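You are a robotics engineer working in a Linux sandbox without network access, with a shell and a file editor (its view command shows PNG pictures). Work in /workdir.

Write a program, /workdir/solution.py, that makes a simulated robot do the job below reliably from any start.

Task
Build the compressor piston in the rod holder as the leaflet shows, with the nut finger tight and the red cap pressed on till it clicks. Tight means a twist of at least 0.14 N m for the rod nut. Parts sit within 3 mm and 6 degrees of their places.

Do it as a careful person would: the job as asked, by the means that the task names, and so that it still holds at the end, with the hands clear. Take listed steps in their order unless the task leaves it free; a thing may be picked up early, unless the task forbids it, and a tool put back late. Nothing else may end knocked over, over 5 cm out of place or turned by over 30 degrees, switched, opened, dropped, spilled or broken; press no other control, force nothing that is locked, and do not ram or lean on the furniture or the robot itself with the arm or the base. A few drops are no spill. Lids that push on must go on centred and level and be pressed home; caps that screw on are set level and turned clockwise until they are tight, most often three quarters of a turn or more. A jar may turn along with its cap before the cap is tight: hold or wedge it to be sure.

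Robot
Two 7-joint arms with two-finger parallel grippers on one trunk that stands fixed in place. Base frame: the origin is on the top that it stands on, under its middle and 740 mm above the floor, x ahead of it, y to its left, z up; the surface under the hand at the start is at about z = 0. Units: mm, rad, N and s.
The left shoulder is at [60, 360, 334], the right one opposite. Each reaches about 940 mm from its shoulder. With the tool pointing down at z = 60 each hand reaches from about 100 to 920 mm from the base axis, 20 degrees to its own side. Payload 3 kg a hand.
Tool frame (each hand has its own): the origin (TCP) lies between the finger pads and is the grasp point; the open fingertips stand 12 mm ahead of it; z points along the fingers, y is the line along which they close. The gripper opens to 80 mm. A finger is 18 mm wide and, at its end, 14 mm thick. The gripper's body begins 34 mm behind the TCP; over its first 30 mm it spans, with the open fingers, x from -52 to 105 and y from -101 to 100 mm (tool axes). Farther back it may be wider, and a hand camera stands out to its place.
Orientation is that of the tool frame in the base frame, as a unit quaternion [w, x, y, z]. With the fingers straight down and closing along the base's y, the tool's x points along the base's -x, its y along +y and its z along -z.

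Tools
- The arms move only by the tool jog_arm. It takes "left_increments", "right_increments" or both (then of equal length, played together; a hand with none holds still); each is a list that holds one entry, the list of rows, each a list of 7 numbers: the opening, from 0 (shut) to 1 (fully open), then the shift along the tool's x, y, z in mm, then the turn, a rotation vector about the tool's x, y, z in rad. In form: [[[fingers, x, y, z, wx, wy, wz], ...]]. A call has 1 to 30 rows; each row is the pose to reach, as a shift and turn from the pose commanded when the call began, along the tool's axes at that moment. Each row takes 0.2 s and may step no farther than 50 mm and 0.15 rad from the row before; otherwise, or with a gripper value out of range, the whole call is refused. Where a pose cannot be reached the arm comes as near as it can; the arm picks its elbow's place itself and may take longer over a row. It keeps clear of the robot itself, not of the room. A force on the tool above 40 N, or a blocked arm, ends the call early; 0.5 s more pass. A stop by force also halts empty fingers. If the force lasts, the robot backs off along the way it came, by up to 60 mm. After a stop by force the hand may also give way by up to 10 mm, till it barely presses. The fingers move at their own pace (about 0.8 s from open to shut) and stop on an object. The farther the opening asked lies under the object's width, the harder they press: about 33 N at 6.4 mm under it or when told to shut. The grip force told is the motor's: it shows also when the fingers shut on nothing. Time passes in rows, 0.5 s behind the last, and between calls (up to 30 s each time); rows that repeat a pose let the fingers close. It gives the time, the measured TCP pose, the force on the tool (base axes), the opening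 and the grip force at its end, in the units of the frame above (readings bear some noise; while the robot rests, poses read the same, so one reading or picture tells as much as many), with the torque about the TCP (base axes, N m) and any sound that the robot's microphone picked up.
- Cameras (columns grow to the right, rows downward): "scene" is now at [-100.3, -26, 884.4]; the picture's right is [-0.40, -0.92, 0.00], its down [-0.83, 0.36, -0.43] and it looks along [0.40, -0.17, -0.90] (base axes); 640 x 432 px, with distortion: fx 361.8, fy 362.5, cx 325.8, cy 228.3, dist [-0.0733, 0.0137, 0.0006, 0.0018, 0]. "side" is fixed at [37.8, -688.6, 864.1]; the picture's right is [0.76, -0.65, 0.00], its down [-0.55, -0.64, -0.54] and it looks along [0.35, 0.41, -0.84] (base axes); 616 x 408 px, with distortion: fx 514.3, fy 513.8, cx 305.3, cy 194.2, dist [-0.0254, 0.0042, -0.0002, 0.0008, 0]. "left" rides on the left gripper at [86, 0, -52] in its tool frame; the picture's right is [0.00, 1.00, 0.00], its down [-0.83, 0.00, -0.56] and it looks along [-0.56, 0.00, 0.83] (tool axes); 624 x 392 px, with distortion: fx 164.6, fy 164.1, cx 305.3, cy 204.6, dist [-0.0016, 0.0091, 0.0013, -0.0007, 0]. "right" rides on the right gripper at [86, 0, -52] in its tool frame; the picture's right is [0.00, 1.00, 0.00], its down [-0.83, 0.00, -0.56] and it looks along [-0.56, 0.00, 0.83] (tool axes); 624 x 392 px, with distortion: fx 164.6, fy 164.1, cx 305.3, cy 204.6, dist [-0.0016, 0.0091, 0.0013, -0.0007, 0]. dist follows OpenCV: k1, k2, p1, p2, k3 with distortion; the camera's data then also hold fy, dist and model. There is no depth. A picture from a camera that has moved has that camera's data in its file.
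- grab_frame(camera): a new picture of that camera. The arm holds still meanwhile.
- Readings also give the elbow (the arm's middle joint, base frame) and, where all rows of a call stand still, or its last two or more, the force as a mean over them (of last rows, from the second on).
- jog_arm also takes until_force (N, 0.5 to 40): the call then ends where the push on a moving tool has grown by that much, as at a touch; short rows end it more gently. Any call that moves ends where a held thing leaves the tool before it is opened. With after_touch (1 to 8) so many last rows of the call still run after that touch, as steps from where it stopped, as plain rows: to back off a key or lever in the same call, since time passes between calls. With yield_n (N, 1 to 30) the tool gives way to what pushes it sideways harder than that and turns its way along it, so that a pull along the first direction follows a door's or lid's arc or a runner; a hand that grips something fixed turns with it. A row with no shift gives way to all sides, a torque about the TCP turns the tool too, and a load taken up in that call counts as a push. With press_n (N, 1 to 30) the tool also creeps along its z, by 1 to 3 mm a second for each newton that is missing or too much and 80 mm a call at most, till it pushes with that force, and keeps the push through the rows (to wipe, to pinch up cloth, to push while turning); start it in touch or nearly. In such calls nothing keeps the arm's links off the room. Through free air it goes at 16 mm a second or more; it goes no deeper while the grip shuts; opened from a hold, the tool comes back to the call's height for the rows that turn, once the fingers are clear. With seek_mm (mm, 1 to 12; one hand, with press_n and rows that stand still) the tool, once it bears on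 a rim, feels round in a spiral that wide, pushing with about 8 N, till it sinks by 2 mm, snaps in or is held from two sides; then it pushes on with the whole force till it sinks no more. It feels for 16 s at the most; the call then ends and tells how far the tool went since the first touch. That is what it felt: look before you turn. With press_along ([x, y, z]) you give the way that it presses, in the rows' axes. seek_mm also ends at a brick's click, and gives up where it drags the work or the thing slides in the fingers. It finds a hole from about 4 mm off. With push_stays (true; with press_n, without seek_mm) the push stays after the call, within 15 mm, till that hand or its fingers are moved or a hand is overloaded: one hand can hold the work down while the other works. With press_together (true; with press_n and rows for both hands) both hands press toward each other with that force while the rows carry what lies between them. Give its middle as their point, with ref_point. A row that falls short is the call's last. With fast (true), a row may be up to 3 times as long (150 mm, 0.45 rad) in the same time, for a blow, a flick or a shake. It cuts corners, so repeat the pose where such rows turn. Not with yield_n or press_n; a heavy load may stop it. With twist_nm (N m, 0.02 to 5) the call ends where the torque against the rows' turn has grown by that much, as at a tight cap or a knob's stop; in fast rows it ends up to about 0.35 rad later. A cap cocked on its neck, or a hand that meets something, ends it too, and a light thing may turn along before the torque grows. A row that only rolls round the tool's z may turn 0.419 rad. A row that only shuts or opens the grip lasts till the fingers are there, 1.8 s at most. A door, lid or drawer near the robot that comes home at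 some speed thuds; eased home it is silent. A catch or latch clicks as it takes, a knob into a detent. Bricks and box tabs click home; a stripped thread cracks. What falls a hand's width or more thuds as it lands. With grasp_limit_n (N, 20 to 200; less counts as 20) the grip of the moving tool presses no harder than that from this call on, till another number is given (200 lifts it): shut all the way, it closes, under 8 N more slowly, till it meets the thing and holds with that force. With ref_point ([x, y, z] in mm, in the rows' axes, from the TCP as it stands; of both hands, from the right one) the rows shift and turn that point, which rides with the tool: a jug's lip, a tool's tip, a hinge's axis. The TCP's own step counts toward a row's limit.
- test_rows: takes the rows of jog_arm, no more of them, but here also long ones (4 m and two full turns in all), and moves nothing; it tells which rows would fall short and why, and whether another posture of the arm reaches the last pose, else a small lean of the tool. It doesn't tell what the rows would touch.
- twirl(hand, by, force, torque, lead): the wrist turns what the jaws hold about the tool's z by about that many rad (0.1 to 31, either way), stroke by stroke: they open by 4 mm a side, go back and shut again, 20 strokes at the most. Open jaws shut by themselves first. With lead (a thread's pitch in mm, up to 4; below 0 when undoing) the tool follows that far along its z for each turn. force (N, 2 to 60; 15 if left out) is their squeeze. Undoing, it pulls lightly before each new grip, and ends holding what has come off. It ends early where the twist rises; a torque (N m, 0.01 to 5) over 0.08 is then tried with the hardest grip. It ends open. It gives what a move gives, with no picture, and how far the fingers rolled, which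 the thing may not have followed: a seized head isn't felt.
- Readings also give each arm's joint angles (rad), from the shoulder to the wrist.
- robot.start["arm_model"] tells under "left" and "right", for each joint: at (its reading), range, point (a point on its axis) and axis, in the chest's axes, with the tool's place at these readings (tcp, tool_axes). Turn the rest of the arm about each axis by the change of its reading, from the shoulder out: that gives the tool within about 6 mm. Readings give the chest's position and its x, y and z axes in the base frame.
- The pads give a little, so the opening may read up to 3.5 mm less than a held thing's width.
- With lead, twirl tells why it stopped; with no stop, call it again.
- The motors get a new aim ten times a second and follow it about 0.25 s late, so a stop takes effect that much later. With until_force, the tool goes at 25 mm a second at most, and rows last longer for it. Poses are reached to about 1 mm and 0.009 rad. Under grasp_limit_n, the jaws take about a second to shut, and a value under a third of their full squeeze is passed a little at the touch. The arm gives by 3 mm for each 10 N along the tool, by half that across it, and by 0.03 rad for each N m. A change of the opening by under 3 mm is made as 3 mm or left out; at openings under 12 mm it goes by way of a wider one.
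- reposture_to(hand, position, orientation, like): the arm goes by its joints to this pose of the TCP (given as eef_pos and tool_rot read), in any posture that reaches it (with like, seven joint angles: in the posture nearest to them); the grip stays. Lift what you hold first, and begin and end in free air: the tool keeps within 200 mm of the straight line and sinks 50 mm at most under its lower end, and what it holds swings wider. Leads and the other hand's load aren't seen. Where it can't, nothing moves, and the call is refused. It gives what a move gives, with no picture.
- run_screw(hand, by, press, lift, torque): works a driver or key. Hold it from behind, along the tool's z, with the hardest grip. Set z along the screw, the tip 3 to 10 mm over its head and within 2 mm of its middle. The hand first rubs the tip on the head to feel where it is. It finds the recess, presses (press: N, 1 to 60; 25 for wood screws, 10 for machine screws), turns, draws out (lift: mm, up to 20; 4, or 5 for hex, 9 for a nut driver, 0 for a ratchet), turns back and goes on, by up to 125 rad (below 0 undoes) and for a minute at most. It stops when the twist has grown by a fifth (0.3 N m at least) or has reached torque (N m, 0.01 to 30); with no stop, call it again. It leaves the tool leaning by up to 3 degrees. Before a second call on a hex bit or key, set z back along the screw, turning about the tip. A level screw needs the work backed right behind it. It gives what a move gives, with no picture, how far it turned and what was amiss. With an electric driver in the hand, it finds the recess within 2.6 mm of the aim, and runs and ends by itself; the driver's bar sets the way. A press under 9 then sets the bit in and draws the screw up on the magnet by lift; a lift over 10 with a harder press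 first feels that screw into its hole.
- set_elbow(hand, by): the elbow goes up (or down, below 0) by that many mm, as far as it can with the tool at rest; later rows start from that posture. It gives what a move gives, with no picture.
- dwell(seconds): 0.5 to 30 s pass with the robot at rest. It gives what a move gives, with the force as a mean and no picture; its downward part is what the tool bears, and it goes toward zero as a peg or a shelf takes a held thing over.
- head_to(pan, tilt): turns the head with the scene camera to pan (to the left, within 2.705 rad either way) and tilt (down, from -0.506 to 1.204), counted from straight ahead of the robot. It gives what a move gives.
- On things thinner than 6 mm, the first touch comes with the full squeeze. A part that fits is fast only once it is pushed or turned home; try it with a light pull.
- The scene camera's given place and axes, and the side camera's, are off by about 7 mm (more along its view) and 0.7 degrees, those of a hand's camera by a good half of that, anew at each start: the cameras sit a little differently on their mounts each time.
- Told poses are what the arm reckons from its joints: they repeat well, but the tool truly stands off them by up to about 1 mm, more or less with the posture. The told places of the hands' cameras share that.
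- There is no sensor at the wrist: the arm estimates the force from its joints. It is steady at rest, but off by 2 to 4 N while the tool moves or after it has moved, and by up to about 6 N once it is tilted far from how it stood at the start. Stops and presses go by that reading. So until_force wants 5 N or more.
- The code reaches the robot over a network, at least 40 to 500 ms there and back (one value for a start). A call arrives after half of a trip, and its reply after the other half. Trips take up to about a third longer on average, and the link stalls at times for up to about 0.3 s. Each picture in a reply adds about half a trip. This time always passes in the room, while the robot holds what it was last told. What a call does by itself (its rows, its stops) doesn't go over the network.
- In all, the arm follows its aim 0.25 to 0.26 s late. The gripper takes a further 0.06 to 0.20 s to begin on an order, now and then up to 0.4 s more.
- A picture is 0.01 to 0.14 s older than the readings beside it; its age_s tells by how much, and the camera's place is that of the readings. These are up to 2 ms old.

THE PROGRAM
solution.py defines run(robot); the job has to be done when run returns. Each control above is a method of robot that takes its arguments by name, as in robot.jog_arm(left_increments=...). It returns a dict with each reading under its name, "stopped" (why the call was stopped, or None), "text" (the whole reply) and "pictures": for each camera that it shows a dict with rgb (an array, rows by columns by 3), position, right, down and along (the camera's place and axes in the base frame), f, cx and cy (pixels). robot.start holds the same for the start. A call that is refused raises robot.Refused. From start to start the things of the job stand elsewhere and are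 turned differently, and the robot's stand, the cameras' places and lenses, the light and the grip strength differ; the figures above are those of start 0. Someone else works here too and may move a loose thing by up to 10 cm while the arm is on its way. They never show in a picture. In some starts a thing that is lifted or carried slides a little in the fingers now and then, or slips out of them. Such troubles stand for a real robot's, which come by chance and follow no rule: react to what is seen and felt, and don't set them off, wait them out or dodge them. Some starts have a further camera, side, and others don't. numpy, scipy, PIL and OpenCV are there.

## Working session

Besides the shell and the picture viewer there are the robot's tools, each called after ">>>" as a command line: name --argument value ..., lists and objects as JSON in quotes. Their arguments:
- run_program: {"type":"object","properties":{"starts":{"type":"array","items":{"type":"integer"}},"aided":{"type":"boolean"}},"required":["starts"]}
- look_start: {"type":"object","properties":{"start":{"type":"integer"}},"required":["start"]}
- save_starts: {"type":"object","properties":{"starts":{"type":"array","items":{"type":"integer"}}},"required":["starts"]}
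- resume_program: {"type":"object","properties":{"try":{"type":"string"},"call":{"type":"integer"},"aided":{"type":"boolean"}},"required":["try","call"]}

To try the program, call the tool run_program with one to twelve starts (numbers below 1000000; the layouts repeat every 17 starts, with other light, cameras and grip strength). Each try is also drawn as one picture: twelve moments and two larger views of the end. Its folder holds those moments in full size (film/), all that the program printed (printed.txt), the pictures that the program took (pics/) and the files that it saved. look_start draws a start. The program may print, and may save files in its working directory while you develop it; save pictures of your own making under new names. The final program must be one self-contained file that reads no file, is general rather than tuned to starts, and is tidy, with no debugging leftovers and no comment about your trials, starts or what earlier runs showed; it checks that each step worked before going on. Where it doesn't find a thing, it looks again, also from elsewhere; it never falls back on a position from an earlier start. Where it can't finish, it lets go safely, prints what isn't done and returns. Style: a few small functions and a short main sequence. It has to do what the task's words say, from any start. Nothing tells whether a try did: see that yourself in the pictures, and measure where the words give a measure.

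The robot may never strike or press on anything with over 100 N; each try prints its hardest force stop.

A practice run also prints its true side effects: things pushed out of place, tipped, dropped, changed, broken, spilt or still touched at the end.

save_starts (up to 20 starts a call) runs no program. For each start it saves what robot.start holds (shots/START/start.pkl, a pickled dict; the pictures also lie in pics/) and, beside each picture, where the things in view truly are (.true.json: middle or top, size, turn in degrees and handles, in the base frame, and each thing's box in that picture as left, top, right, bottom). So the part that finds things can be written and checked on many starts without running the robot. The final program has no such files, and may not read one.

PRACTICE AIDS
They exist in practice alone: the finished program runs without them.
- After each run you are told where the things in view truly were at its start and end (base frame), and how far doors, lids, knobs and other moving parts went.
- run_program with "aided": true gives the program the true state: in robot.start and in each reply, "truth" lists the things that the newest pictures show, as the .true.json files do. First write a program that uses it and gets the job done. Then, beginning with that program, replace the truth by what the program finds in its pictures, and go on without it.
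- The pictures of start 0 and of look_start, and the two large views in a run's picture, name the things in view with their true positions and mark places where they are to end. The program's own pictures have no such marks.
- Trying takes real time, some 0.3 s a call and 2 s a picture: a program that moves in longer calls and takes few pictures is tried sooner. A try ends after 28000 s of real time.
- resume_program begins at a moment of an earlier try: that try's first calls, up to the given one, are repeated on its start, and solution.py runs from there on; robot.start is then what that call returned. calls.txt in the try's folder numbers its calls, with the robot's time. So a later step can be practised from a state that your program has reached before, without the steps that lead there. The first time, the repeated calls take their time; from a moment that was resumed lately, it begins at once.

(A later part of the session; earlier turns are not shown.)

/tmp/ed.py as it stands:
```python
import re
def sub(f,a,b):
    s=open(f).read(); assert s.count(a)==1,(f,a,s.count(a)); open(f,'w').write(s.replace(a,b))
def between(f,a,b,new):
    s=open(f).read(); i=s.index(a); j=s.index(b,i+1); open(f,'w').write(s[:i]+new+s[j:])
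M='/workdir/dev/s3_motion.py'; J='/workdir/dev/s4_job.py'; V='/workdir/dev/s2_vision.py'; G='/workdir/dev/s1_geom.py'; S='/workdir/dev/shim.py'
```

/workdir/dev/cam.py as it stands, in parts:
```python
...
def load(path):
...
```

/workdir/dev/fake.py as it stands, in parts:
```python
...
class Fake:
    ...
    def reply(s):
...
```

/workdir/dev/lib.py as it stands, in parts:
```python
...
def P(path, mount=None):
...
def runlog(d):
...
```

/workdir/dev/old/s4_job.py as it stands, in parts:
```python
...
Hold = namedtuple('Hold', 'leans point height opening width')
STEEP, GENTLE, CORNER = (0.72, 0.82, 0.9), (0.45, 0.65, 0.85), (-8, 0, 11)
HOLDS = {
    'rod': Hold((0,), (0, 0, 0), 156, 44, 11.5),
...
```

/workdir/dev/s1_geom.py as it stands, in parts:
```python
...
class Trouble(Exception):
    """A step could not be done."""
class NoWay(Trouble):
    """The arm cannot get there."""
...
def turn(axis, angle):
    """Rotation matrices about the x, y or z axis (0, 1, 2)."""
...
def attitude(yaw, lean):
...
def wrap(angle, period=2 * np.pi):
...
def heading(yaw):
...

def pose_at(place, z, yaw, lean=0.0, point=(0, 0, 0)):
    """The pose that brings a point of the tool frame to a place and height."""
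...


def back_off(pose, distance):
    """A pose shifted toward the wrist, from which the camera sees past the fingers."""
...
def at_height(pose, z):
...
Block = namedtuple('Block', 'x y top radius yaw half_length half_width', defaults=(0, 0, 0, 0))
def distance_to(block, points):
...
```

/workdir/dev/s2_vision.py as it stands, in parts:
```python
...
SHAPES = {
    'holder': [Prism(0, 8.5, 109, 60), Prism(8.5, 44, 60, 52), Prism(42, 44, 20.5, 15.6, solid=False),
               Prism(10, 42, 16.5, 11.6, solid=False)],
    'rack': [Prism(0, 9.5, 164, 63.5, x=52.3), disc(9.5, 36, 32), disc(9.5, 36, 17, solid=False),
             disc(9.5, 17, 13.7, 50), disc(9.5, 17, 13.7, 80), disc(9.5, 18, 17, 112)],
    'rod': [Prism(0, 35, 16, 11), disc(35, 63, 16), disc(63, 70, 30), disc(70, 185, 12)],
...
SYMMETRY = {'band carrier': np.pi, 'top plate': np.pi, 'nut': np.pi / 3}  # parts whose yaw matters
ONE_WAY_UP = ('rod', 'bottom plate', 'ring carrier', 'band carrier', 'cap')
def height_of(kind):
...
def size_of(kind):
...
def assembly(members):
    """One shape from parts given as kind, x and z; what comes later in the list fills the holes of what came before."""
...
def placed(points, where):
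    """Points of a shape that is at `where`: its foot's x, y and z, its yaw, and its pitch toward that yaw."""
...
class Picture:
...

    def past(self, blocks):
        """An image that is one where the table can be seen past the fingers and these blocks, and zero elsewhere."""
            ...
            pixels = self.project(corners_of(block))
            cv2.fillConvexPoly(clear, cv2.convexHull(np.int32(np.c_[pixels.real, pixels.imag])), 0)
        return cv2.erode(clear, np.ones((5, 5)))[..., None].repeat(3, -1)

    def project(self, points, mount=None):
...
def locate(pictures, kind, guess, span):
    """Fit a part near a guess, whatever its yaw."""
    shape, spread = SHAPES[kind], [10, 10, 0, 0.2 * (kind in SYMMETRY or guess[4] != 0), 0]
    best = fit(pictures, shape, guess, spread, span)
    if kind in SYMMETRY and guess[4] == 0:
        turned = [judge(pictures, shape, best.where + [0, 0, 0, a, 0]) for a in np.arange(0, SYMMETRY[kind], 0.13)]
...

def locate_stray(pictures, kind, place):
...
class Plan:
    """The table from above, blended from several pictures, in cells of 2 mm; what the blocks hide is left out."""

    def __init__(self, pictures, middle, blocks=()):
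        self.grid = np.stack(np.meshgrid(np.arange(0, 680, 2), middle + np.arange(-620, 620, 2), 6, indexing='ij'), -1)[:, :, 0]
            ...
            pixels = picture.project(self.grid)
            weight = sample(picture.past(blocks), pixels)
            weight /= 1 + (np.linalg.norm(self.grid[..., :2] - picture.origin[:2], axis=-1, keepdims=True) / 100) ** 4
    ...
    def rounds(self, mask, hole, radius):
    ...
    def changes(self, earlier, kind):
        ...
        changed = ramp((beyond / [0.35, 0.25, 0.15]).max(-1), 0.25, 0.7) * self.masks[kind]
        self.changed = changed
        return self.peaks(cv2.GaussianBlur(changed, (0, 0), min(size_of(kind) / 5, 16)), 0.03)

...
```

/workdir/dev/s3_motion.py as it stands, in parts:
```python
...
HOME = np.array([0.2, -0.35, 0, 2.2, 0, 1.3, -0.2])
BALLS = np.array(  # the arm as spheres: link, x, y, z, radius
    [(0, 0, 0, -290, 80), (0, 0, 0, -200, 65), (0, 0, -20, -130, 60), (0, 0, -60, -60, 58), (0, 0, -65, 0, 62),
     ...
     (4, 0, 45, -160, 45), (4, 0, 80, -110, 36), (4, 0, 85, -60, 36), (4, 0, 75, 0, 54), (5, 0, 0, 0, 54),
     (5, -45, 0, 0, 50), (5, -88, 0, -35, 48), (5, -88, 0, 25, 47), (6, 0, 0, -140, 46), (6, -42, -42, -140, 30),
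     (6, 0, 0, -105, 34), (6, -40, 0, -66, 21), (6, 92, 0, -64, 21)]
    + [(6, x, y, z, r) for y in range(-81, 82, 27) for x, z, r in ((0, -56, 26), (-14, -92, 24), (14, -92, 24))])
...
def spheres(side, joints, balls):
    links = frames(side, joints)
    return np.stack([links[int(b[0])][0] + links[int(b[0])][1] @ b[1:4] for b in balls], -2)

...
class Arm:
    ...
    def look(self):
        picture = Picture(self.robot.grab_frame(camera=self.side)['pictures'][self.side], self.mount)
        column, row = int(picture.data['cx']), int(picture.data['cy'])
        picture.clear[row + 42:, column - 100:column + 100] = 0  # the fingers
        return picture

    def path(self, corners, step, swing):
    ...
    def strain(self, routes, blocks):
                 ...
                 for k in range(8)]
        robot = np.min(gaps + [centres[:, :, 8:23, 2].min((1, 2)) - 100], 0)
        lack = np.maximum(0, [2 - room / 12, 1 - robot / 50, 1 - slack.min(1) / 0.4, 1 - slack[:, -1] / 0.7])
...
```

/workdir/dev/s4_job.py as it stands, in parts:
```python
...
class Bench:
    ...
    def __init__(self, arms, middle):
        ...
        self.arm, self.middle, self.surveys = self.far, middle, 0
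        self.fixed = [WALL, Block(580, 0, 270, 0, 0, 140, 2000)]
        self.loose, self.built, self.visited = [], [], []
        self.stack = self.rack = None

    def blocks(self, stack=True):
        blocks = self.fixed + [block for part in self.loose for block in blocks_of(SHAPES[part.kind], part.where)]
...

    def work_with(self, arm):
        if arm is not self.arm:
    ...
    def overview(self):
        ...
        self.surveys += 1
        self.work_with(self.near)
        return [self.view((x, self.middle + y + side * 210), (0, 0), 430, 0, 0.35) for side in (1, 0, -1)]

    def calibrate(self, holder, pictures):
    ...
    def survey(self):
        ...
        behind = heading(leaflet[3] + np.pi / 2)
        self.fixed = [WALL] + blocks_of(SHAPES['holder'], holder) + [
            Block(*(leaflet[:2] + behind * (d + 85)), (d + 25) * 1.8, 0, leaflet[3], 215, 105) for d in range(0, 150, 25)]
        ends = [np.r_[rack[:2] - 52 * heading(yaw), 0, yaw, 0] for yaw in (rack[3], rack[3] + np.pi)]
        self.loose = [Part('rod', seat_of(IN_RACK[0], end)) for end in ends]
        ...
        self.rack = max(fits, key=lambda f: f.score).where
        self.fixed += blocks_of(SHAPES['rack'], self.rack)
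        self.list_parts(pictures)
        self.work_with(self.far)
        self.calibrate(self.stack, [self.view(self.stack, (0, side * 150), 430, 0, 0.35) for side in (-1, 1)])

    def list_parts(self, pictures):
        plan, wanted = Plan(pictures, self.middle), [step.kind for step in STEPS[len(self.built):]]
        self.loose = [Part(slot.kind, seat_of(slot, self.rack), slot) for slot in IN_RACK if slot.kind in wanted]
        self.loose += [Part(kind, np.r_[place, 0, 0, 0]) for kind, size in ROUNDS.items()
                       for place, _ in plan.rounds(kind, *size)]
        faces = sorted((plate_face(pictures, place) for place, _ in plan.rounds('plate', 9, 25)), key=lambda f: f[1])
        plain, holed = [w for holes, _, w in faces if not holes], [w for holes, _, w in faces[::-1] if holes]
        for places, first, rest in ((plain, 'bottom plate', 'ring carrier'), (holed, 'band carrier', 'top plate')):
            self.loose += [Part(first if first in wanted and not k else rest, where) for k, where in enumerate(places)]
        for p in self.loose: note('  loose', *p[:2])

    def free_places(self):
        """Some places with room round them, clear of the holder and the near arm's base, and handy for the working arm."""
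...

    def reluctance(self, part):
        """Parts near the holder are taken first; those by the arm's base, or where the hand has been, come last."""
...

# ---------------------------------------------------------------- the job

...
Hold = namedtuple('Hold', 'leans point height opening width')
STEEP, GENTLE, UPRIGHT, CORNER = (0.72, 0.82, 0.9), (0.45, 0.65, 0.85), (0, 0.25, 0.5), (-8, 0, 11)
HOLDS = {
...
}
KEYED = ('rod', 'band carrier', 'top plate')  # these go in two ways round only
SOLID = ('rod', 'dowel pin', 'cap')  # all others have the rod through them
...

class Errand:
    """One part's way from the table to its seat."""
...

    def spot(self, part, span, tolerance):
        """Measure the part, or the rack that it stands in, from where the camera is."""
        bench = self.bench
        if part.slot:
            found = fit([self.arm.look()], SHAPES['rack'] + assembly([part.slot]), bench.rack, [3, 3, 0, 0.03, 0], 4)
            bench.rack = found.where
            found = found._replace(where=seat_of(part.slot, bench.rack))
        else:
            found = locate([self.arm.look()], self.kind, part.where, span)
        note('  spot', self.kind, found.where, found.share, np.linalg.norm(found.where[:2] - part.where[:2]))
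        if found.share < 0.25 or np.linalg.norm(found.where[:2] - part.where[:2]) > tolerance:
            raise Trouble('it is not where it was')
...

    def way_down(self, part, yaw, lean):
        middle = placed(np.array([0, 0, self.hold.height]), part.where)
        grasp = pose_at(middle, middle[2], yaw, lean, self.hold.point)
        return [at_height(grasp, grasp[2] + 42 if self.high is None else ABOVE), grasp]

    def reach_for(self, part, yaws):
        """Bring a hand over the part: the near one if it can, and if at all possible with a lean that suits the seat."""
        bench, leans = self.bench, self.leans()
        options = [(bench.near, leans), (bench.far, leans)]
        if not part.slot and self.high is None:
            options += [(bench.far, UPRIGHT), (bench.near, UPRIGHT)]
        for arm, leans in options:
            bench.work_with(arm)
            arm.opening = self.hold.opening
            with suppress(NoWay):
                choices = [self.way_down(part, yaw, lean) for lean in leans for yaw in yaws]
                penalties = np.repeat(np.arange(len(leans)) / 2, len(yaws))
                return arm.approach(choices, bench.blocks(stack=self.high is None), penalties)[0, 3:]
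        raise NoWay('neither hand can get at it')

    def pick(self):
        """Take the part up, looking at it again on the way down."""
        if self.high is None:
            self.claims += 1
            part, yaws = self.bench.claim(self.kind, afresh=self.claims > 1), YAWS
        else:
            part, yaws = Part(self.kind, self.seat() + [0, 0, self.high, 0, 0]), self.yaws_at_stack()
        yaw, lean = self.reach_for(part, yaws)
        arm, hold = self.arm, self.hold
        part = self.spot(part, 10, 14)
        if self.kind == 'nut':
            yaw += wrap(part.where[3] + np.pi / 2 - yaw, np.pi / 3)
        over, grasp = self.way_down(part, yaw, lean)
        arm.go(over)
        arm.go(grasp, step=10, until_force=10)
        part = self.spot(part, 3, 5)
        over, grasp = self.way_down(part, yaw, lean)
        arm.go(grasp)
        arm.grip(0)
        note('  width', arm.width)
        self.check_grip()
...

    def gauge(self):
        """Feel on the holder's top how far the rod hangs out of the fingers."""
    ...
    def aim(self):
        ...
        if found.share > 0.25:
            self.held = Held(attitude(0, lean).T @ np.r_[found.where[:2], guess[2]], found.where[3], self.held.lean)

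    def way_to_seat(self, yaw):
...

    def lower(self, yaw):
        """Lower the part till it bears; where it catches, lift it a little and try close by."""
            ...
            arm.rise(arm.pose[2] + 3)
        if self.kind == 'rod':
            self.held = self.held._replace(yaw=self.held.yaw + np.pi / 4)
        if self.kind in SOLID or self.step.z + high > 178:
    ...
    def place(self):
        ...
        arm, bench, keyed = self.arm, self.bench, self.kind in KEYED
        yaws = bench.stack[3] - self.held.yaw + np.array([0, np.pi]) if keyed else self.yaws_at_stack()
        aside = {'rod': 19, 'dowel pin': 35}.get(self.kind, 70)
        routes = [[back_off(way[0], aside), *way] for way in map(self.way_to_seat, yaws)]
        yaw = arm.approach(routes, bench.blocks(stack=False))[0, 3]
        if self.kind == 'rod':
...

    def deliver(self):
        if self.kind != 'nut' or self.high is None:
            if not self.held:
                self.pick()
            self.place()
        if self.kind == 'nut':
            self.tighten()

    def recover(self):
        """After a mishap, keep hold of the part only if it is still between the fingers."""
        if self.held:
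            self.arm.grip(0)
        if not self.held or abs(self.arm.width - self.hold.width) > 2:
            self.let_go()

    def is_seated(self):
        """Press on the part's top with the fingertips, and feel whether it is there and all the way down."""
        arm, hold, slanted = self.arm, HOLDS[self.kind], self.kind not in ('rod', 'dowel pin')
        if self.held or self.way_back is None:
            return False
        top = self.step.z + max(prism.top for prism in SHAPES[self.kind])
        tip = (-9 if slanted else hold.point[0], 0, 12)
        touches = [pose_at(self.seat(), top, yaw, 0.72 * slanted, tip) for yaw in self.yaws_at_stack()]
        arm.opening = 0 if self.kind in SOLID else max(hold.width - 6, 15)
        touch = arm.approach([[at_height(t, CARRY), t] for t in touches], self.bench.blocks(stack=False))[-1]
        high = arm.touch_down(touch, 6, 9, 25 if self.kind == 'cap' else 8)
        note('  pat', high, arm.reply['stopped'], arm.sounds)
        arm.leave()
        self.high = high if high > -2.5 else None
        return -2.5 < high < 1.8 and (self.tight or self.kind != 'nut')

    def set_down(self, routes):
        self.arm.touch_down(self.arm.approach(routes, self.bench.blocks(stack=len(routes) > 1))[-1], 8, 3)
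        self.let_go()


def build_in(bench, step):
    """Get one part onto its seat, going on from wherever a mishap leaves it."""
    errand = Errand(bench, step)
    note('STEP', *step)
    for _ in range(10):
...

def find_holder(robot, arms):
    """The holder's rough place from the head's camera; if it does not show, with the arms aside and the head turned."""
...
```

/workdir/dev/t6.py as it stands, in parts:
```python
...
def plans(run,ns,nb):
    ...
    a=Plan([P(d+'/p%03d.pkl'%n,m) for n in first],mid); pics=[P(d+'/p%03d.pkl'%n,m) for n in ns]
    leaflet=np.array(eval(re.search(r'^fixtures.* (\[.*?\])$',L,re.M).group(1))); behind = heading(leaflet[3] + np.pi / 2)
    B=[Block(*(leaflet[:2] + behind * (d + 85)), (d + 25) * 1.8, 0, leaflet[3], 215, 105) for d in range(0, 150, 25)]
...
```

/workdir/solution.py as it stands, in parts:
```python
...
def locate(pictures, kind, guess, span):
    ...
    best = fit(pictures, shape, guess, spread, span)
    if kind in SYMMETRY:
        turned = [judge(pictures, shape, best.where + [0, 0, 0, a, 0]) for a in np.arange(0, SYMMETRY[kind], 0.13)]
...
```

View /workdir/v/shw.png

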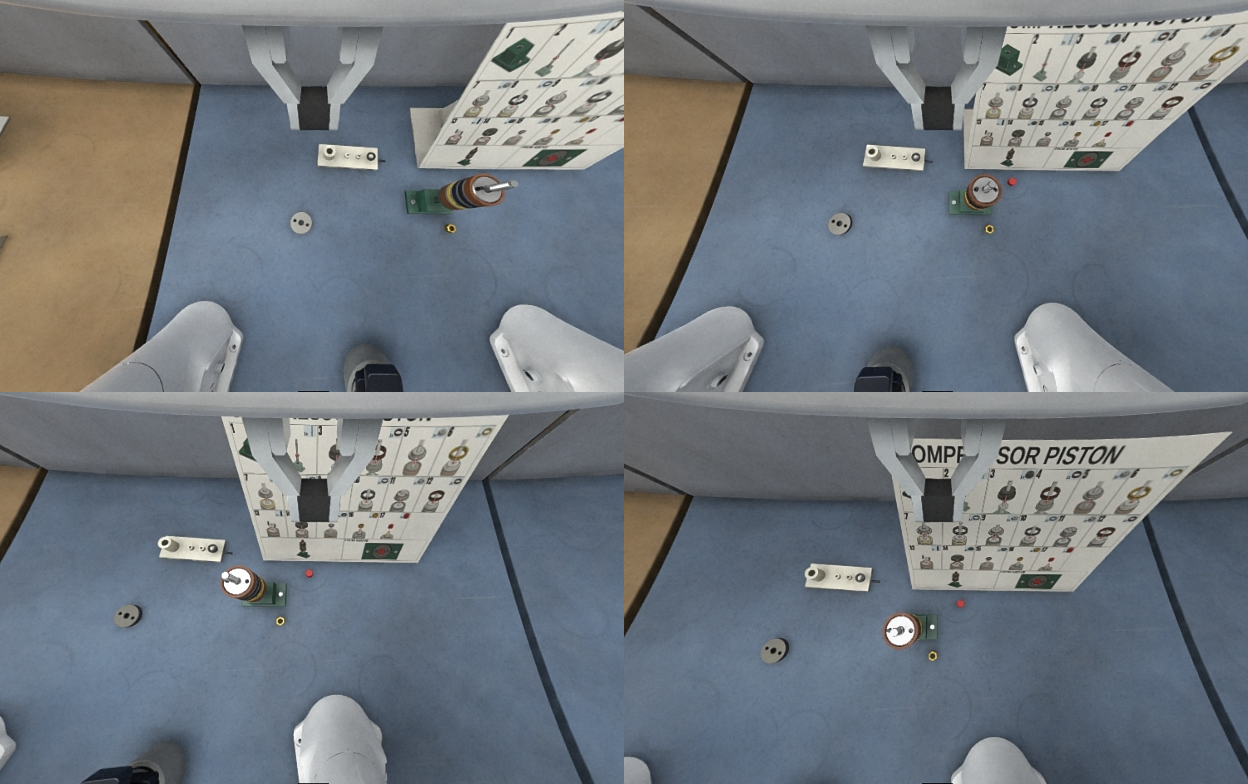

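```bash
cd /workdir; cat > /tmp/e.py <<'EOF'
exec(open('/tmp/ed.py').read())
# ---- s3
sub(M,"""(5, -88, 0, 25, 47), (6, 0, 0, -140, 46), (6, -42, -42, -140, 30),
     (6, 0, 0, -105, 34), (6, -40, 0, -66, 21), (6, 92, 0, -64, 21)]""","""(5, -88, 0, 25, 47), (6, 0, 0, -140, 46), (6, -42, -42, -140, 30),
     (6, -42, 42, -140, 30), (6, 0, 0, -105, 34), (6, -40, 0, -66, 21), (6, 92, 0, -64, 21)]""")
sub(M,"BALLS = np.array(  # the arm as spheres: link, x, y, z, radius","BALLS = np.array(  # the right arm as spheres: link, x, y, z, radius; the left one is its mirror image")
sub(M,"""    links = frames(side, joints)
    return np.stack([links[int(b[0])][0] + links[int(b[0])][1] @ b[1:4] for b in balls], -2)""","""    links, mirror = frames(side, joints), [1, SIGNS[side][0], 1]
    return np.stack([links[int(b[0])][0] + links[int(b[0])][1] @ (b[1:4] * mirror) for b in balls], -2)""")
sub(M,"centres[:, :, 8:23, 2]","centres[:, :, 8:21, 2]")
between(M,"        column, row = int(picture.data['cx'])","        return picture\n","""        rows, columns = np.ogrid[:len(picture.clear), :picture.clear.shape[1]]
        rows, columns = rows - picture.data['cy'], columns - picture.data['cx']
        picture.clear[(rows > 50) & (np.abs(columns) < 0.6 * rows)] = 0  # the fingers, when they are shut
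""")
sub(V,"        self.changed = changed\n","")
# ---- s4: bench
sub(J,"        self.stack = self.rack = None\n","        self.stack = self.rack = self.first_plan = None\n")
sub(J,"""        self.fixed = [WALL, Block(580, 0, 270, 0, 0, 140, 2000)]
""","""        self.leaflet, self.fixtures = [Block(580, 0, 270, 0, 0, 140, 2000)], []
""")
between(J,"    def blocks(self, stack=True):","    def work_with(","""    def stack_blocks(self):
        return blocks_of(assembly(self.built[:11] + self.built[13:]), self.stack)

    def blocks(self, stack=True):
        loose = [block for part in self.loose for block in blocks_of(SHAPES[part.kind], part.where)]
        return [WALL] + self.leaflet + self.fixtures + loose + self.stack_blocks() * stack

""")
sub(J,"""        self.work_with(self.near)
        return [self.view((x,""","""        self.work_with(self.near)
        self.arm.opening = 0
        return [self.view((x,""")
between(J,"        self.fixed = [WALL] + blocks_of(SHAPES['holder']","        ends = [np.r_[rack","""        self.leaflet = [Block(*(leaflet[:2] + behind * (d + 85)), (d + 25) * 1.8, 0, leaflet[3], 215, 105) for d in range(0, 150, 25)]
        self.fixtures = blocks_of(SHAPES['holder'], holder)
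""")
sub(J,"""        self.fixed += blocks_of(SHAPES['rack'], self.rack)
        self.list_parts(pictures)
""","""        self.fixtures += blocks_of(SHAPES['rack'], self.rack)
        self.loose = [Part(slot.kind, seat_of(slot, self.rack), slot) for slot in IN_RACK]
        self.first_plan = self.list_parts(pictures)
""")
between(J,"    def list_parts(self, pictures):","        plain, holed =","""    def list_parts(self, pictures):
        \"\"\"List anew the parts that lie flat on the table, and give the plan that shows them.\"\"\"
        plan, wanted = Plan(pictures, self.middle, self.stack_blocks()), [step.kind for step in STEPS[len(self.built):]]
        self.loose = [part for part in self.loose if part.slot]
        self.loose += [Part(kind, np.r_[place, 0, 0, 0]) for kind, size in ROUNDS.items() for place in plan.rounds(kind, *size)]
        faces = sorted((plate_face(pictures, place) for place in plan.rounds('grey', 9, 25)), key=lambda f: f[1])
""")
sub(J,"""        for p in self.loose: note('  loose', *p[:2])
""","""        for p in self.loose: note('  loose', *p[:2])
        return plan
""")
between(J,"    def reluctance(self, part):","# ---------------------------------------------------------------- the job","""    def visits(self, place):
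        return sum(gap(place, other) < 10 for other in self.visited)

    def reluctance(self, part):
        \"\"\"Parts near the holder are taken first; those by the arm's base come last.\"\"\"
        return gap(part.where, self.stack) + 1000 * (gap(part.where, SHOULDERS[self.near.side]) < 200)

    def inspect(self, kind, place):
        \"\"\"Look at a place from three sides; gives the part of this kind that is there, if any.\"\"\"
        height, away = 130 + size_of(kind), np.angle((place - self.stack[:2]) @ [1, 1j])
        for arm in (self.near, self.far):
            self.work_with(arm)
            pictures = []
            for angle in away + np.array([1.1, -1.1, 0, 2.1, -2.1, np.pi]):
                if len(pictures) < 3:
                    with suppress(NoWay):
                        pictures.append(self.view(place + 0.45 * height * heading(angle), (0, 0), height, arm.pose[3], 0.2))
            if len(pictures) > 1:
                found = locate_stray(pictures, kind, place)
                note('  inspect', kind, place, *found)
                return Part(kind, found.where) if found.share > 0.4 else None
        return None

    def search(self, kind):
        \"\"\"Look for a part where the table has changed, where such parts lie and in the rack; at unvisited places first.\"\"\"
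        plan = self.list_parts(self.overview())
        slots = [Part(kind, seat_of(slot, self.rack), slot) for slot in IN_RACK if slot.kind == kind]
        changes = [place for place in plan.changes(self.first_plan, kind) if self.is_open(place)]
        places = changes[:4] + [part.where[:2] for part in self.loose + slots if part.kind == kind]
        note('  search', kind, np.array(places), len(changes))
        for place in sorted(places, key=self.visits):
            self.visited.append(place)
            part = self.inspect(kind, place)
            if part:
                return next((slot for slot in slots if gap(slot.where, part.where) < 5 and not part.where[4]), part)
        raise Trouble('it is nowhere to be seen')

    def is_open(self, place):
        return place[0] > 100 and distance_to(self.leaflet[0], np.r_[place, 0]) > 0

    def claim(self, kind, afresh):
        \"\"\"Strike a part of this kind off the list; it is searched for if the list has none or is in doubt.\"\"\"
        listed = [part for part in self.loose if part.kind == kind and not afresh]
        part = min(listed, key=self.reluctance) if listed else self.search(kind)
        self.loose = [other for other in self.loose if gap(other.where, part.where) > 15]
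        return part


""")
sub(G,"def pose_at(",'''def gap(one, other):
    """How far apart two places are, seen from above."""
    return np.linalg.norm(one[:2] - other[:2])


def pose_at(''')
# ---- s4: job
sub(J,"STEEP, GENTLE, UPRIGHT, CORNER = (0.72, 0.82, 0.9), (0.45, 0.65, 0.85), (0, 0.25, 0.5), (-8, 0, 11)","""STEEP, GENTLE, CORNER = (0.72, 0.82, 0.9), (0.45, 0.65, 0.85), (-8, 0, 11)
MAKESHIFT = (0, 0.25, 0.5, -0.25, -0.45)  # leans for a part that is only to be moved or set upright""")
sub(J,"KEYED = (","""LYING = {'rod': Hold((1.6, 1.4, 1.25), (0, 0, 4), 100, 44, 11.5), 'dowel pin': Hold((1.57,), (-12, 0, 9.5), 10.6, 20, 4.9)}
KEYED = (""")
between(J,"class Errand:","    def spot(self","""def slant_of(part, yaw, lean):
    \"\"\"The lean at which a part would be level, once it is taken with this yaw and lean.\"\"\"
    pitch = np.arctan2(np.sin(part.where[4]) * np.cos(part.where[3] - yaw), np.cos(part.where[4]))
    return wrap(lean - pitch - 0.8, 2 * np.pi if part.kind in ONE_WAY_UP else np.pi) + 0.8


def makeshift(part):
    \"\"\"A hold for a part that cannot be taken in a way that suits its seat.\"\"\"
    if not part.where[4]:
        return HOLDS[part.kind]._replace(leans=MAKESHIFT)
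    base = SHAPES[part.kind][0]
    depth, height = min(base.length / 2, 7), LYING[part.kind].height if part.kind in LYING else base.top / 2
    return Hold(MAKESHIFT, (depth - 9, 0, 12 - depth), height, min(size_of(part.kind), 56) + 16, None)


def over_table(pose):
    \"\"\"The same pose, raised if need be so that the fingertips clear the table.\"\"\"
    return at_height(pose, max(pose[2], 0.5 + 12 * np.cos(pose[4]) + 9 * abs(np.sin(pose[4]))))


class Errand:
    \"\"\"One part's way from the table to its seat.\"\"\"

    def __init__(self, bench, step):
        self.bench, self.step, self.kind, self.hold = bench, step, step.kind, HOLDS[step.kind]
        self.held = None  # how the part sits in the fingers
        self.high = None  # how far over its seat it rests, if it is on the stack
        self.claimed = self.offered = self.tight = False  # struck off the list, brought over its seat, screwed home

    @property
    def arm(self):
        return self.bench.arm

    @property
    def found_lying(self):
        return self.hold is LYING.get(self.kind)

    def seat(self):
        \"\"\"Only a pin's seat is taken from where the stack was last seen; all other parts are centred on the holder.\"\"\"
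        return seat_of(self.step, self.bench.stack if self.step.x else self.arm.holder)

    def yaws_at_stack(self, sideways=False):
        \"\"\"Only a pin is so near the rod that the hand has to come from one side.\"\"\"
        if self.kind != 'dowel pin':
            return YAWS
        inward = self.bench.stack[3] + np.pi * (self.step.x > 0)
        return inward + (np.pi + np.linspace(-0.8, 0.8, 7) if sideways else np.array([0, -0.25, 0.25]))

""")
between(J,"    def way_down(self","    def gauge(self)","""    def way_down(self, part, yaw, lean):
        hold = self.hold
        middle = placed(np.array([0, 0, hold.height]), part.where)
        point = np.multiply(hold.point, [min(lean / 0.45, 1) if hold.leans is MAKESHIFT else 1, 1, 1])
        grasp = over_table(pose_at(middle, middle[2], yaw, lean, point))
        return [at_height(grasp, grasp[2] + 42 if self.high is None else ABOVE), grasp]

    def options(self, part, yaws):
        \"\"\"The ways to take a part, best first: an arm, a hold, rows of yaw, lean and drawback, and a margin given up.\"\"\"
        near, far = self.bench.near, self.bench.far
        hold = LYING.get(self.kind) if part.where[4] else HOLDS[self.kind]
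        if hold:
            slants = hold.leans[:1] if self.step.z < 100 and not self.found_lying_kind(part) else hold.leans
            yaws = part.where[3] + np.array([0, np.pi]) if part.where[4] else yaws
            ways = [(yaw, slant - slant_of(part, yaw, 0), k / 2) for yaw in yaws for k, slant in enumerate(slants)]
            ways = [way for way in ways if -0.47 < way[1] < 0.92]
            yield from ((arm, hold, ways, 0) for arm in (near, far) if ways)
        if not part.slot and self.high is None:
            ways = [(part.where[3] + yaw, lean, abs(lean) + 3 * abs(np.sin(yaw) * np.sin(part.where[4]))
                     + 4 * max(abs(slant_of(part, part.where[3] + yaw, lean) - 0.2), 0.65)) for yaw in YAWS for lean in MAKESHIFT]
            yield from ((arm, makeshift(part), ways, margin) for margin in (0, 6) for arm in (far, near))

    def reach_for(self, part, yaws):
        \"\"\"Bring a hand over the part in the best way that is open, and give its yaw and lean.\"\"\"
        for arm, self.hold, ways, margin in self.options(part, yaws):
            self.bench.work_with(arm)
            arm.opening, drawbacks = self.hold.opening, np.array(ways)[:, 2]
            blocks = [b._replace(radius=b.radius - margin * (b.top < 50)) for b in self.bench.blocks(stack=self.high is None)]
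            with suppress(NoWay):
                routes = [self.way_down(part, yaw, lean) for yaw, lean, _ in ways]
                return arm.approach(routes, blocks, drawbacks - drawbacks.min())[0, 3:]
        raise NoWay('neither hand can get at it')

    def pick(self):
        \"\"\"Take the part up; if it is level, look at it again on the way down.\"\"\"
        if self.high is None:
            afresh, self.claimed = self.claimed, True
            part, yaws = self.bench.claim(self.kind, afresh), YAWS
        else:
            part, yaws = Part(self.kind, self.seat() + [0, 0, self.high, 0, 0]), self.yaws_at_stack()
        yaw, lean = self.reach_for(part, yaws)
        part = self.spot(part, 10, 14)
        if self.kind == 'nut' and self.hold.leans is not MAKESHIFT:
            yaw, lean = self.reach_for(part, part.where[3] + np.pi / 2 + np.arange(6) * np.pi / 3)
        arm, (over, grasp) = self.arm, self.way_down(part, yaw, lean)
        note('  grasp', arm.side, self.hold, np.array([yaw, lean, slant_of(part, yaw, lean)]))
        arm.go(over)
        if arm.move(grasp, step=10, until_force=10) and arm.position[2] > grasp[2] + 3:
            arm.bumps.append(arm.pose)
            raise Trouble('the hand met something on its way down')
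        part = self.spot(part, 3, 5)
        over, grasp = self.way_down(part, yaw, lean)
        arm.go(at_height(grasp, max(grasp[2], arm.pose[2])))
        arm.grip(0)
        note('  width', arm.width)
        self.check_grip()
        slant, middle = slant_of(part, yaw, lean), placed(np.array([0, 0, self.hold.height]), part.where)
        foot = (middle - grasp[:3]) @ attitude(yaw, lean) + attitude(0, slant).T @ [0, 0, -self.hold.height]
        self.held, self.high = Held(foot, part.where[3] - yaw, slant), None
        if self.kind in LYING and self.hold.width is None:
            self.held = Held(np.zeros(3), 0, lean)
        arm.go(over, step=10)

    def has_grip(self):
        return abs(self.arm.width - self.hold.width) < 2 if self.hold.width else self.arm.width > 3

    def check_grip(self):
        if not self.has_grip():
            raise Trouble('it is not between the fingers')

    def move_aside(self):
        \"\"\"Put the part on a free place, as nearly upright as the hand can turn it; a plate that is upside down needs a level hand.\"\"\"
        arm, held = self.arm, self.held
        flip = held.lean > 2.4 and self.kind != 'cap'
        lean = 1.5 if flip else np.clip(held.lean, -0.45, 0.85)
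        poses = [over_table(pose_at(place, 56 * flip, yaw, lean, held.foot)) for place in self.bench.free_places() for yaw in YAWS]
        arm.touch_down(arm.approach([[pose + [0, 0, 45, 0, 0], pose] for pose in poses], self.bench.blocks())[-1], 12, 2)
        self.let_go()

    def stow(self):
        \"\"\"Stand the rod back in the rack, where it can be taken by its top.\"\"\"
        seat, held = seat_of(IN_RACK[0], self.bench.rack), self.held
        routes = [[pose_at(seat, z, yaw, held.lean, held.foot) for z in (70, 45, seat[2])] for yaw in YAWS]
        _, over, seated = self.arm.approach(routes, self.bench.blocks())
        self.arm.go(over, step=15)
        if self.feel_in([seated + [x, y, 0, 0, 0] for x, y, _ in SHIFTS]) > 15:
            raise Trouble('it does not go back into the rack')
        self.let_go()

""")
sub(J,"""            slants = hold.leans[:1] if self.step.z < 100 and not self.found_lying_kind(part) else hold.leans
""","""            low_on_rod = 10 < self.step.z < 100  # there the camera would meet the rod at steeper slants
            slants = hold.leans[:1] if low_on_rod else hold.leans
""")
sub(J,"""        bench = self.bench
        if part.slot:
            found""","""        bench = self.bench
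        if part.where[4]:
            return part
        if part.slot:
            found""")
sub(J,'''"""Measure the part, or the rack that it stands in, from where the camera is."""''','''"""Measure a level part, or the rack that it stands in, from where the camera is."""''')
sub(J,"np.linalg.norm(found.where[:2] - part.where[:2]))\n","gap(found.where, part.where))\n")
sub(J,"np.linalg.norm(found.where[:2] - part.where[:2]) > tolerance","gap(found.where, part.where) > tolerance")
sub(J,"""            self.held = Held(attitude(0, lean).T @ np.r_[found.where[:2], guess[2]], found.where[3], self.held.lean)
""","""            foot = np.r_[found.where[:2], min(guess[2], found.where[2] + 2)]
            self.held = Held(attitude(0, lean).T @ foot, found.where[3], self.held.lean)
""")
between(J,"    def lower(self, yaw):","        if self.kind == 'rod':\n            self.held = self.held._replace(yaw","""    def feel_in(self, poses):
        \"\"\"Lower the part onto each of these poses in turn, till it goes down into one; tell how high it stayed.\"\"\"
        arm = self.arm
        arm.read(arm.reply)
        for pose in poses:
            high = arm.touch_down(pose, arm.pose[2] - pose[2], 6)
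            note('  lower', pose - poses[0], arm.position - pose[:3], arm.reply['stopped'])
            self.check_grip()
            if high < 5.5:
                break
            arm.rise(arm.pose[2] + 3)
        return high

    def lower(self, yaw):
        \"\"\"Lower the part till it bears; where it catches, lift it a little and try close by.\"\"\"
        self.offered = True
        self.arm.go(*self.way_to_seat(yaw)[:2], step=15)
        tries = SHIFTS[:7] + TWISTS * (self.kind in ('rod', 'top plate')) + SHIFTS[7:]
        high = self.feel_in([self.way_to_seat(yaw + twist)[-1] + [x, y, 0, 0, 0] for x, y, twist in tries])
        if high < 5.5:
            return
""")
between(J,"        yaws = bench.stack[3] - self.held.yaw + np.array","        yaw = arm.approach(routes, bench.blocks(stack=False))","""        yaws = bench.stack[3] - self.held.yaw + np.array([0, np.pi]) if keyed else self.yaws_at_stack(self.found_lying)
        aside = 70 if self.held.lean else {'rod': 19, 'dowel pin': 35}[self.kind]
        routes = [[back_off(way[self.found_lying], aside), *way] for way in map(self.way_to_seat, yaws)]
""")
between(J,"    def deliver(self):","def find_holder(","""    def deliver(self):
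        \"\"\"Bring the part onto its seat or, if it lies awkwardly, to where it can be taken properly.\"\"\"
        if self.kind != 'nut' or self.high is None:
            if not self.held:
                self.pick()
            if self.hold.leans is MAKESHIFT:
                return self.move_aside()
            if self.kind == 'rod' and self.found_lying:
                return self.stow()
            self.place()
        if self.kind == 'nut':
            self.tighten()

    def recover(self):
        \"\"\"After a mishap, keep hold of the part only if it is still between the fingers.\"\"\"
        if self.held:
            self.arm.grip(0)
        if not self.held or not self.has_grip():
            self.let_go()

    def is_seated(self):
        \"\"\"Press on the part's top with the fingertips, and feel whether it is there and all the way down.\"\"\"
        arm, hold, slanted = self.arm, HOLDS[self.kind], self.kind not in LYING
        if self.held or not self.offered:
            return False
        top, tip = self.step.z + height_of(self.kind), (-9 if slanted else hold.point[0], 0, 12)
        touches = [pose_at(self.seat(), top, yaw, 0.72 * slanted, tip) for yaw in self.yaws_at_stack()]
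        arm.opening = 0 if self.kind in SOLID else max(hold.width - 6, 15)
        touch = arm.approach([[at_height(t, CARRY), t] for t in touches], self.bench.blocks(stack=False))[-1]
        high = arm.touch_down(touch, 6, 9, 25 if self.kind == 'cap' else 8)
        note('  pat', high, arm.reply['stopped'], arm.sounds)
        arm.leave()
        self.offered = high > -2.5
        self.high = high if self.offered else None
        return self.offered and high < 1.8 and (self.tight or self.kind != 'nut')


def build_in(bench, step):
    \"\"\"Get one part onto its seat, going on from wherever a mishap leaves it.\"\"\"
    errand = Errand(bench, step)
    note('STEP', *step)
    for _ in range(15):
        try:
            if errand.is_seated():
                return bench.built.append(step)
            errand.deliver()
        except Trouble as trouble:
            print(f'{step.kind}: {trouble}')
            note('TROUBLE', trouble)
            with suppress(Trouble):
                errand.recover()
    if errand.held:
        errand.move_aside()
    raise Trouble(f'the {step.kind} could not be seated')


""")
EOF
python /tmp/e.py && dev/mk; grep -n "fixed" dev/s4_job.py
```

```text
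1208 solution.py
```

```bash
cd /workdir; cat > /tmp/q.py <<'EOF'
from lib import *
for d in sorted(glob.glob('runs/030_*')):
    L,m=runlog(d); lf=np.array(eval(re.search(r'^fixtures.* (\[.*?\])$',L,re.M).group(1)))
    T=None
    for f in sorted(glob.glob(d+'/p0[01]*.pkl')):
        for t in pickle.load(open(f,'rb'))['truth']:
            if t['name']=='leaflet': T=t
    if T is None: print(d,'none'); continue
    loc=(np.array(T['centre'][:2])-lf[:2])@turn(2,lf[3])[:2,:2]
    print(d,lf,T['centre'],T['yaw'],T['size'],loc,round(np.degrees(lf[3])-T['yaw'],1))
EOF
dev/py /tmp/q.py
```

```text
runs/030_start101 none
runs/030_start60 none
runs/030_start71 none
runs/030_start85 none
runs/030_start86 none
runs/030_start88 none
runs/030_start90 [ 496.   -368.      0.     -1.65    0.  ] [581.0, -380.0, 133.0] -95.0 [420.0, 193.0, 265.0] [ 5.24 85.68] 0.5
runs/030_start92 none
runs/030_start93 none
runs/030_start94 none
runs/030_start97 none
runs/030_start99 [ 470.   -376.      0.     -1.59    0.  ] [548.0, -380.0, 133.0] -91.0 [420.0, 193.0, 265.0] [ 2.5  78.06] -0.1
```

```bash
cd /workdir; cat > /tmp/e.py <<'EOF'
exec(open('/tmp/ed.py').read())
between(V,"    def past(self, blocks):","            cv2.fillConvexPoly",'''    def past(self, bodies):
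        """An image that is one where the table can be seen past the fingers and these bodies, given by their corners."""
        clear = self.clear.copy()
        for corners in bodies:
            pixels = self.project(corners)
''')
sub(V,"what the blocks hide is left out","what the bodies hide is left out")
sub(V,"def __init__(self, pictures, middle, blocks=()):","def __init__(self, pictures, middle, bodies=()):")
sub(V,"picture.past(blocks)","picture.past(bodies)")
sub(V,"0.2 * (kind in SYMMETRY or guess[4] != 0), 0]","0.2 * (kind in SYMMETRY), 0]")
sub(V,"    if kind in SYMMETRY and guess[4] == 0:","    if kind in SYMMETRY:")
sub(V,'"""Fit a part near a guess, whatever its yaw."""','"""Fit a level part near a guess, whatever its yaw."""')
between(J,"    def is_open(self, place):","    def claim(","")
sub(J,"if self.is_open(place)]","if place[0] > 100]")
sub(J,"""        self.leaflet, self.fixtures = [Block(580, 0, 270, 0, 0, 140, 2000)], []
""","""        self.fixed = [WALL, Block(580, 0, 270, 0, 0, 140, 2000)]  # till the leaflet is found, all the room it may take
""")
sub(J,"[WALL] + self.leaflet + self.fixtures + loose","self.fixed + loose")
between(J,"        behind = heading(leaflet[3]","        ends = [np.r_[rack","""        self.leaflet = placed(np.array([(x, y, z) for x in (-228, 228) for y, z in ((-12, 0), (85, 280), (205, 0))]), leaflet)
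        self.fixed = [WALL] + blocks_of(SHAPES['holder'], holder) + [
            Block(*placed(np.array([0, y + 85, (y + 25) * 1.8]), leaflet), 0, leaflet[3], 215, 105) for y in range(0, 150, 25)]
""")
sub(J,"self.fixtures += blocks_of","self.fixed += blocks_of")
sub(J,"self.stack = self.rack = self.first_plan = None","self.stack = self.rack = self.leaflet = self.first_plan = None")
sub(J,"""        plan, wanted = Plan(pictures, self.middle, self.stack_blocks()), [step.kind for step in STEPS[len(self.built):]]
""","""        plan = Plan(pictures, self.middle, [self.leaflet, *map(corners_of, self.stack_blocks())])
        wanted = [step.kind for step in STEPS[len(self.built):]]
""")
EOF
python /tmp/e.py && dev/mk
grep -h VIEW runs/029_start7*/log.txt
cat > dev/t7.py <<'EOF'
from lib import *
import sys
from PIL import Image
NAME={'rod washer':'washer','rod nut':'nut','thread cap':'cap','piston rod':'rod'}
ims=[]
for d in sorted(glob.glob('runs/029_*')):
    L,m=runlog(d); views={}
    for n,name,c in re.findall(r'^VIEW (\d+) (.*) (\[.*\])',L,re.M): views.setdefault((name,c),[]).append(int(n))
    for (name,c),ns in views.items():
        pics=[P(d+'/p%03d.pkl'%n,m) for n in ns]; c=np.array(eval(c)); kind=NAME.get(name,name)
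        T=[t for t in pics[0].info['truth'] if t['name']==name and np.allclose(t['centre'],c,atol=3)]
        t=time.time(); f=locate_stray(pics,kind,c[:2]+[3,-4])
        print(d[-7:],kind,len(pics),c,[(t['yaw'],t['tilt']) for t in T],'->',placed(np.array([0,0,height_of(kind)/2]),f.where)-c,np.degrees(f.where[3:]),'%.2f %.1f'%f[1:],'%.1fs'%(time.time()-t))
EOF
dev/py dev/t7.py
```

```text
1206 solution.py
VIEW 188 dowel pin [544.0, 405.0, 21.0]
VIEW 192 dowel pin [556.0, 378.0, 21.0]
VIEW 196 dowel pin [556.0, 378.0, 21.0]
VIEW 200 rod washer [557.0, 330.0, 12.0]
VIEW 204 rod washer [557.0, 330.0, 12.0]
VIEW 183 rod washer [482.0, 309.0, 20.0]
VIEW 187 rod washer [482.0, 309.0, 20.0]
VIEW 191 rod nut [376.0, 95.0, 6.0]
VIEW 195 rod nut [376.0, 95.0, 6.0]
VIEW 199 thread cap [420.0, 182.0, 7.0]
VIEW 203 thread cap [420.0, 182.0, 7.0]
VIEW 182 piston rod [443.0, 100.0, 13.0]
VIEW 186 piston rod [443.0, 100.0, 13.0]
VIEW 190 dowel pin [438.0, 430.0, 21.0]
VIEW 194 dowel pin [438.0, 430.0, 21.0]
VIEW 198 dowel pin [434.0, 401.0, 24.0]
VIEW 202 dowel pin [434.0, 401.0, 24.0]
VIEW 206 rod washer [423.0, 371.0, 20.0]
VIEW 210 rod washer [423.0, 371.0, 20.0]
VIEW 214 rod nut [311.0, 148.0, 6.0]
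VIEW 218 rod nut [311.0, 148.0, 6.0]
VIEW 189 dowel pin [474.0, 309.0, 21.0]
VIEW 193 dowel pin [474.0, 309.0, 21.0]
VIEW 197 dowel pin [465.0, 281.0, 21.0]
VIEW 201 dowel pin [465.0, 281.0, 21.0]
VIEW 205 rod washer [405.0, 168.0, 2.0]
VIEW 209 rod washer [405.0, 168.0, 2.0]
VIEW 213 rod nut [369.0, 89.0, 6.0]
VIEW 217 rod nut [369.0, 89.0, 6.0]
start70 dowel pin 1 [544. 405.  21.] [(-66.0, 0)] -> [  7.62 -24.77 -23.18] [106.76  33.74] 0.57 6.3 0.3s
start70 dowel pin 2 [556. 378.  21.] [(-66.0, 0)] -> [ 0.72 -0.54 -1.42] [257.76   0.  ] 0.54 10.9 0.5s
start70 washer 2 [557. 330.  12.] [(-60.0, 0)] -> [ 0.64 -0.4  -0.86] [209.46   0.  ] 0.53 27.4 1.1s
start72 washer 2 [482. 309.  20.] [(-102.0, 0)] -> [-0.91 -1.44 -0.96] [266.87   0.  ] 0.44 16.7 1.1s
start72 nut 2 [376.  95.   6.] [(-21.0, 0)] -> [-0.86 -0.57 -1.06] [339.73   0.  ] 0.58 32.5 0.8s
start72 cap 2 [420. 182.   7.] [(-109.0, 0)] -> [-0.47 -0.84 -1.14] [110.09   0.  ] 0.69 53.4 3.0s
start74 rod 2 [443. 100.  13.] [(165.0, 95)] -> [-1.44  0.11 -1.98] [268.48  94.35] 0.38 27.4 19.2s
start74 dowel pin 2 [438. 430.  21.] [(-103.0, 0)] -> [-1.76 -0.27 -2.15] [17.91  0.  ] 0.54 10.9 0.5s
start74 dowel pin 2 [434. 401.  24.] [(-102.0, 20)] -> [-1.83 -0.8  -1.4 ] [355.16  16.41] 0.55 11.6 0.6s
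start74 washer 2 [423. 371.  20.] [(-103.0, 0)] -> [-1.71 -0.47 -1.49] [51.64  0.  ] 0.47 20.7 1.2s
start74 nut 2 [311. 148.   6.] [(-76.0, 0)] -> [-2.12  0.49 -1.58] [45.46  0.  ] 0.58 33.3 0.9s
start75 dowel pin 2 [474. 309.  21.] [(-108.0, 0)] -> [-0.03 -0.95 -0.41] [105.53   0.  ] 0.56 11.8 0.5s
start75 dowel pin 2 [465. 281.  21.] [(-108.0, 0)] -> [-0.28 -1.23 -0.47] [360.39   0.  ] 0.56 12.0 0.5s
start75 washer 2 [405. 168.   2.] [(-63.0, 180)] -> [-0.18 -0.44  0.75] [295.18   0.  ] 0.51 26.5 1.2s
start75 nut 2 [369.  89.   6.] [(-54.0, 0)] -> [0.29 0.05 0.25] [124.68   0.  ] 0.62 37.3 0.9s
```

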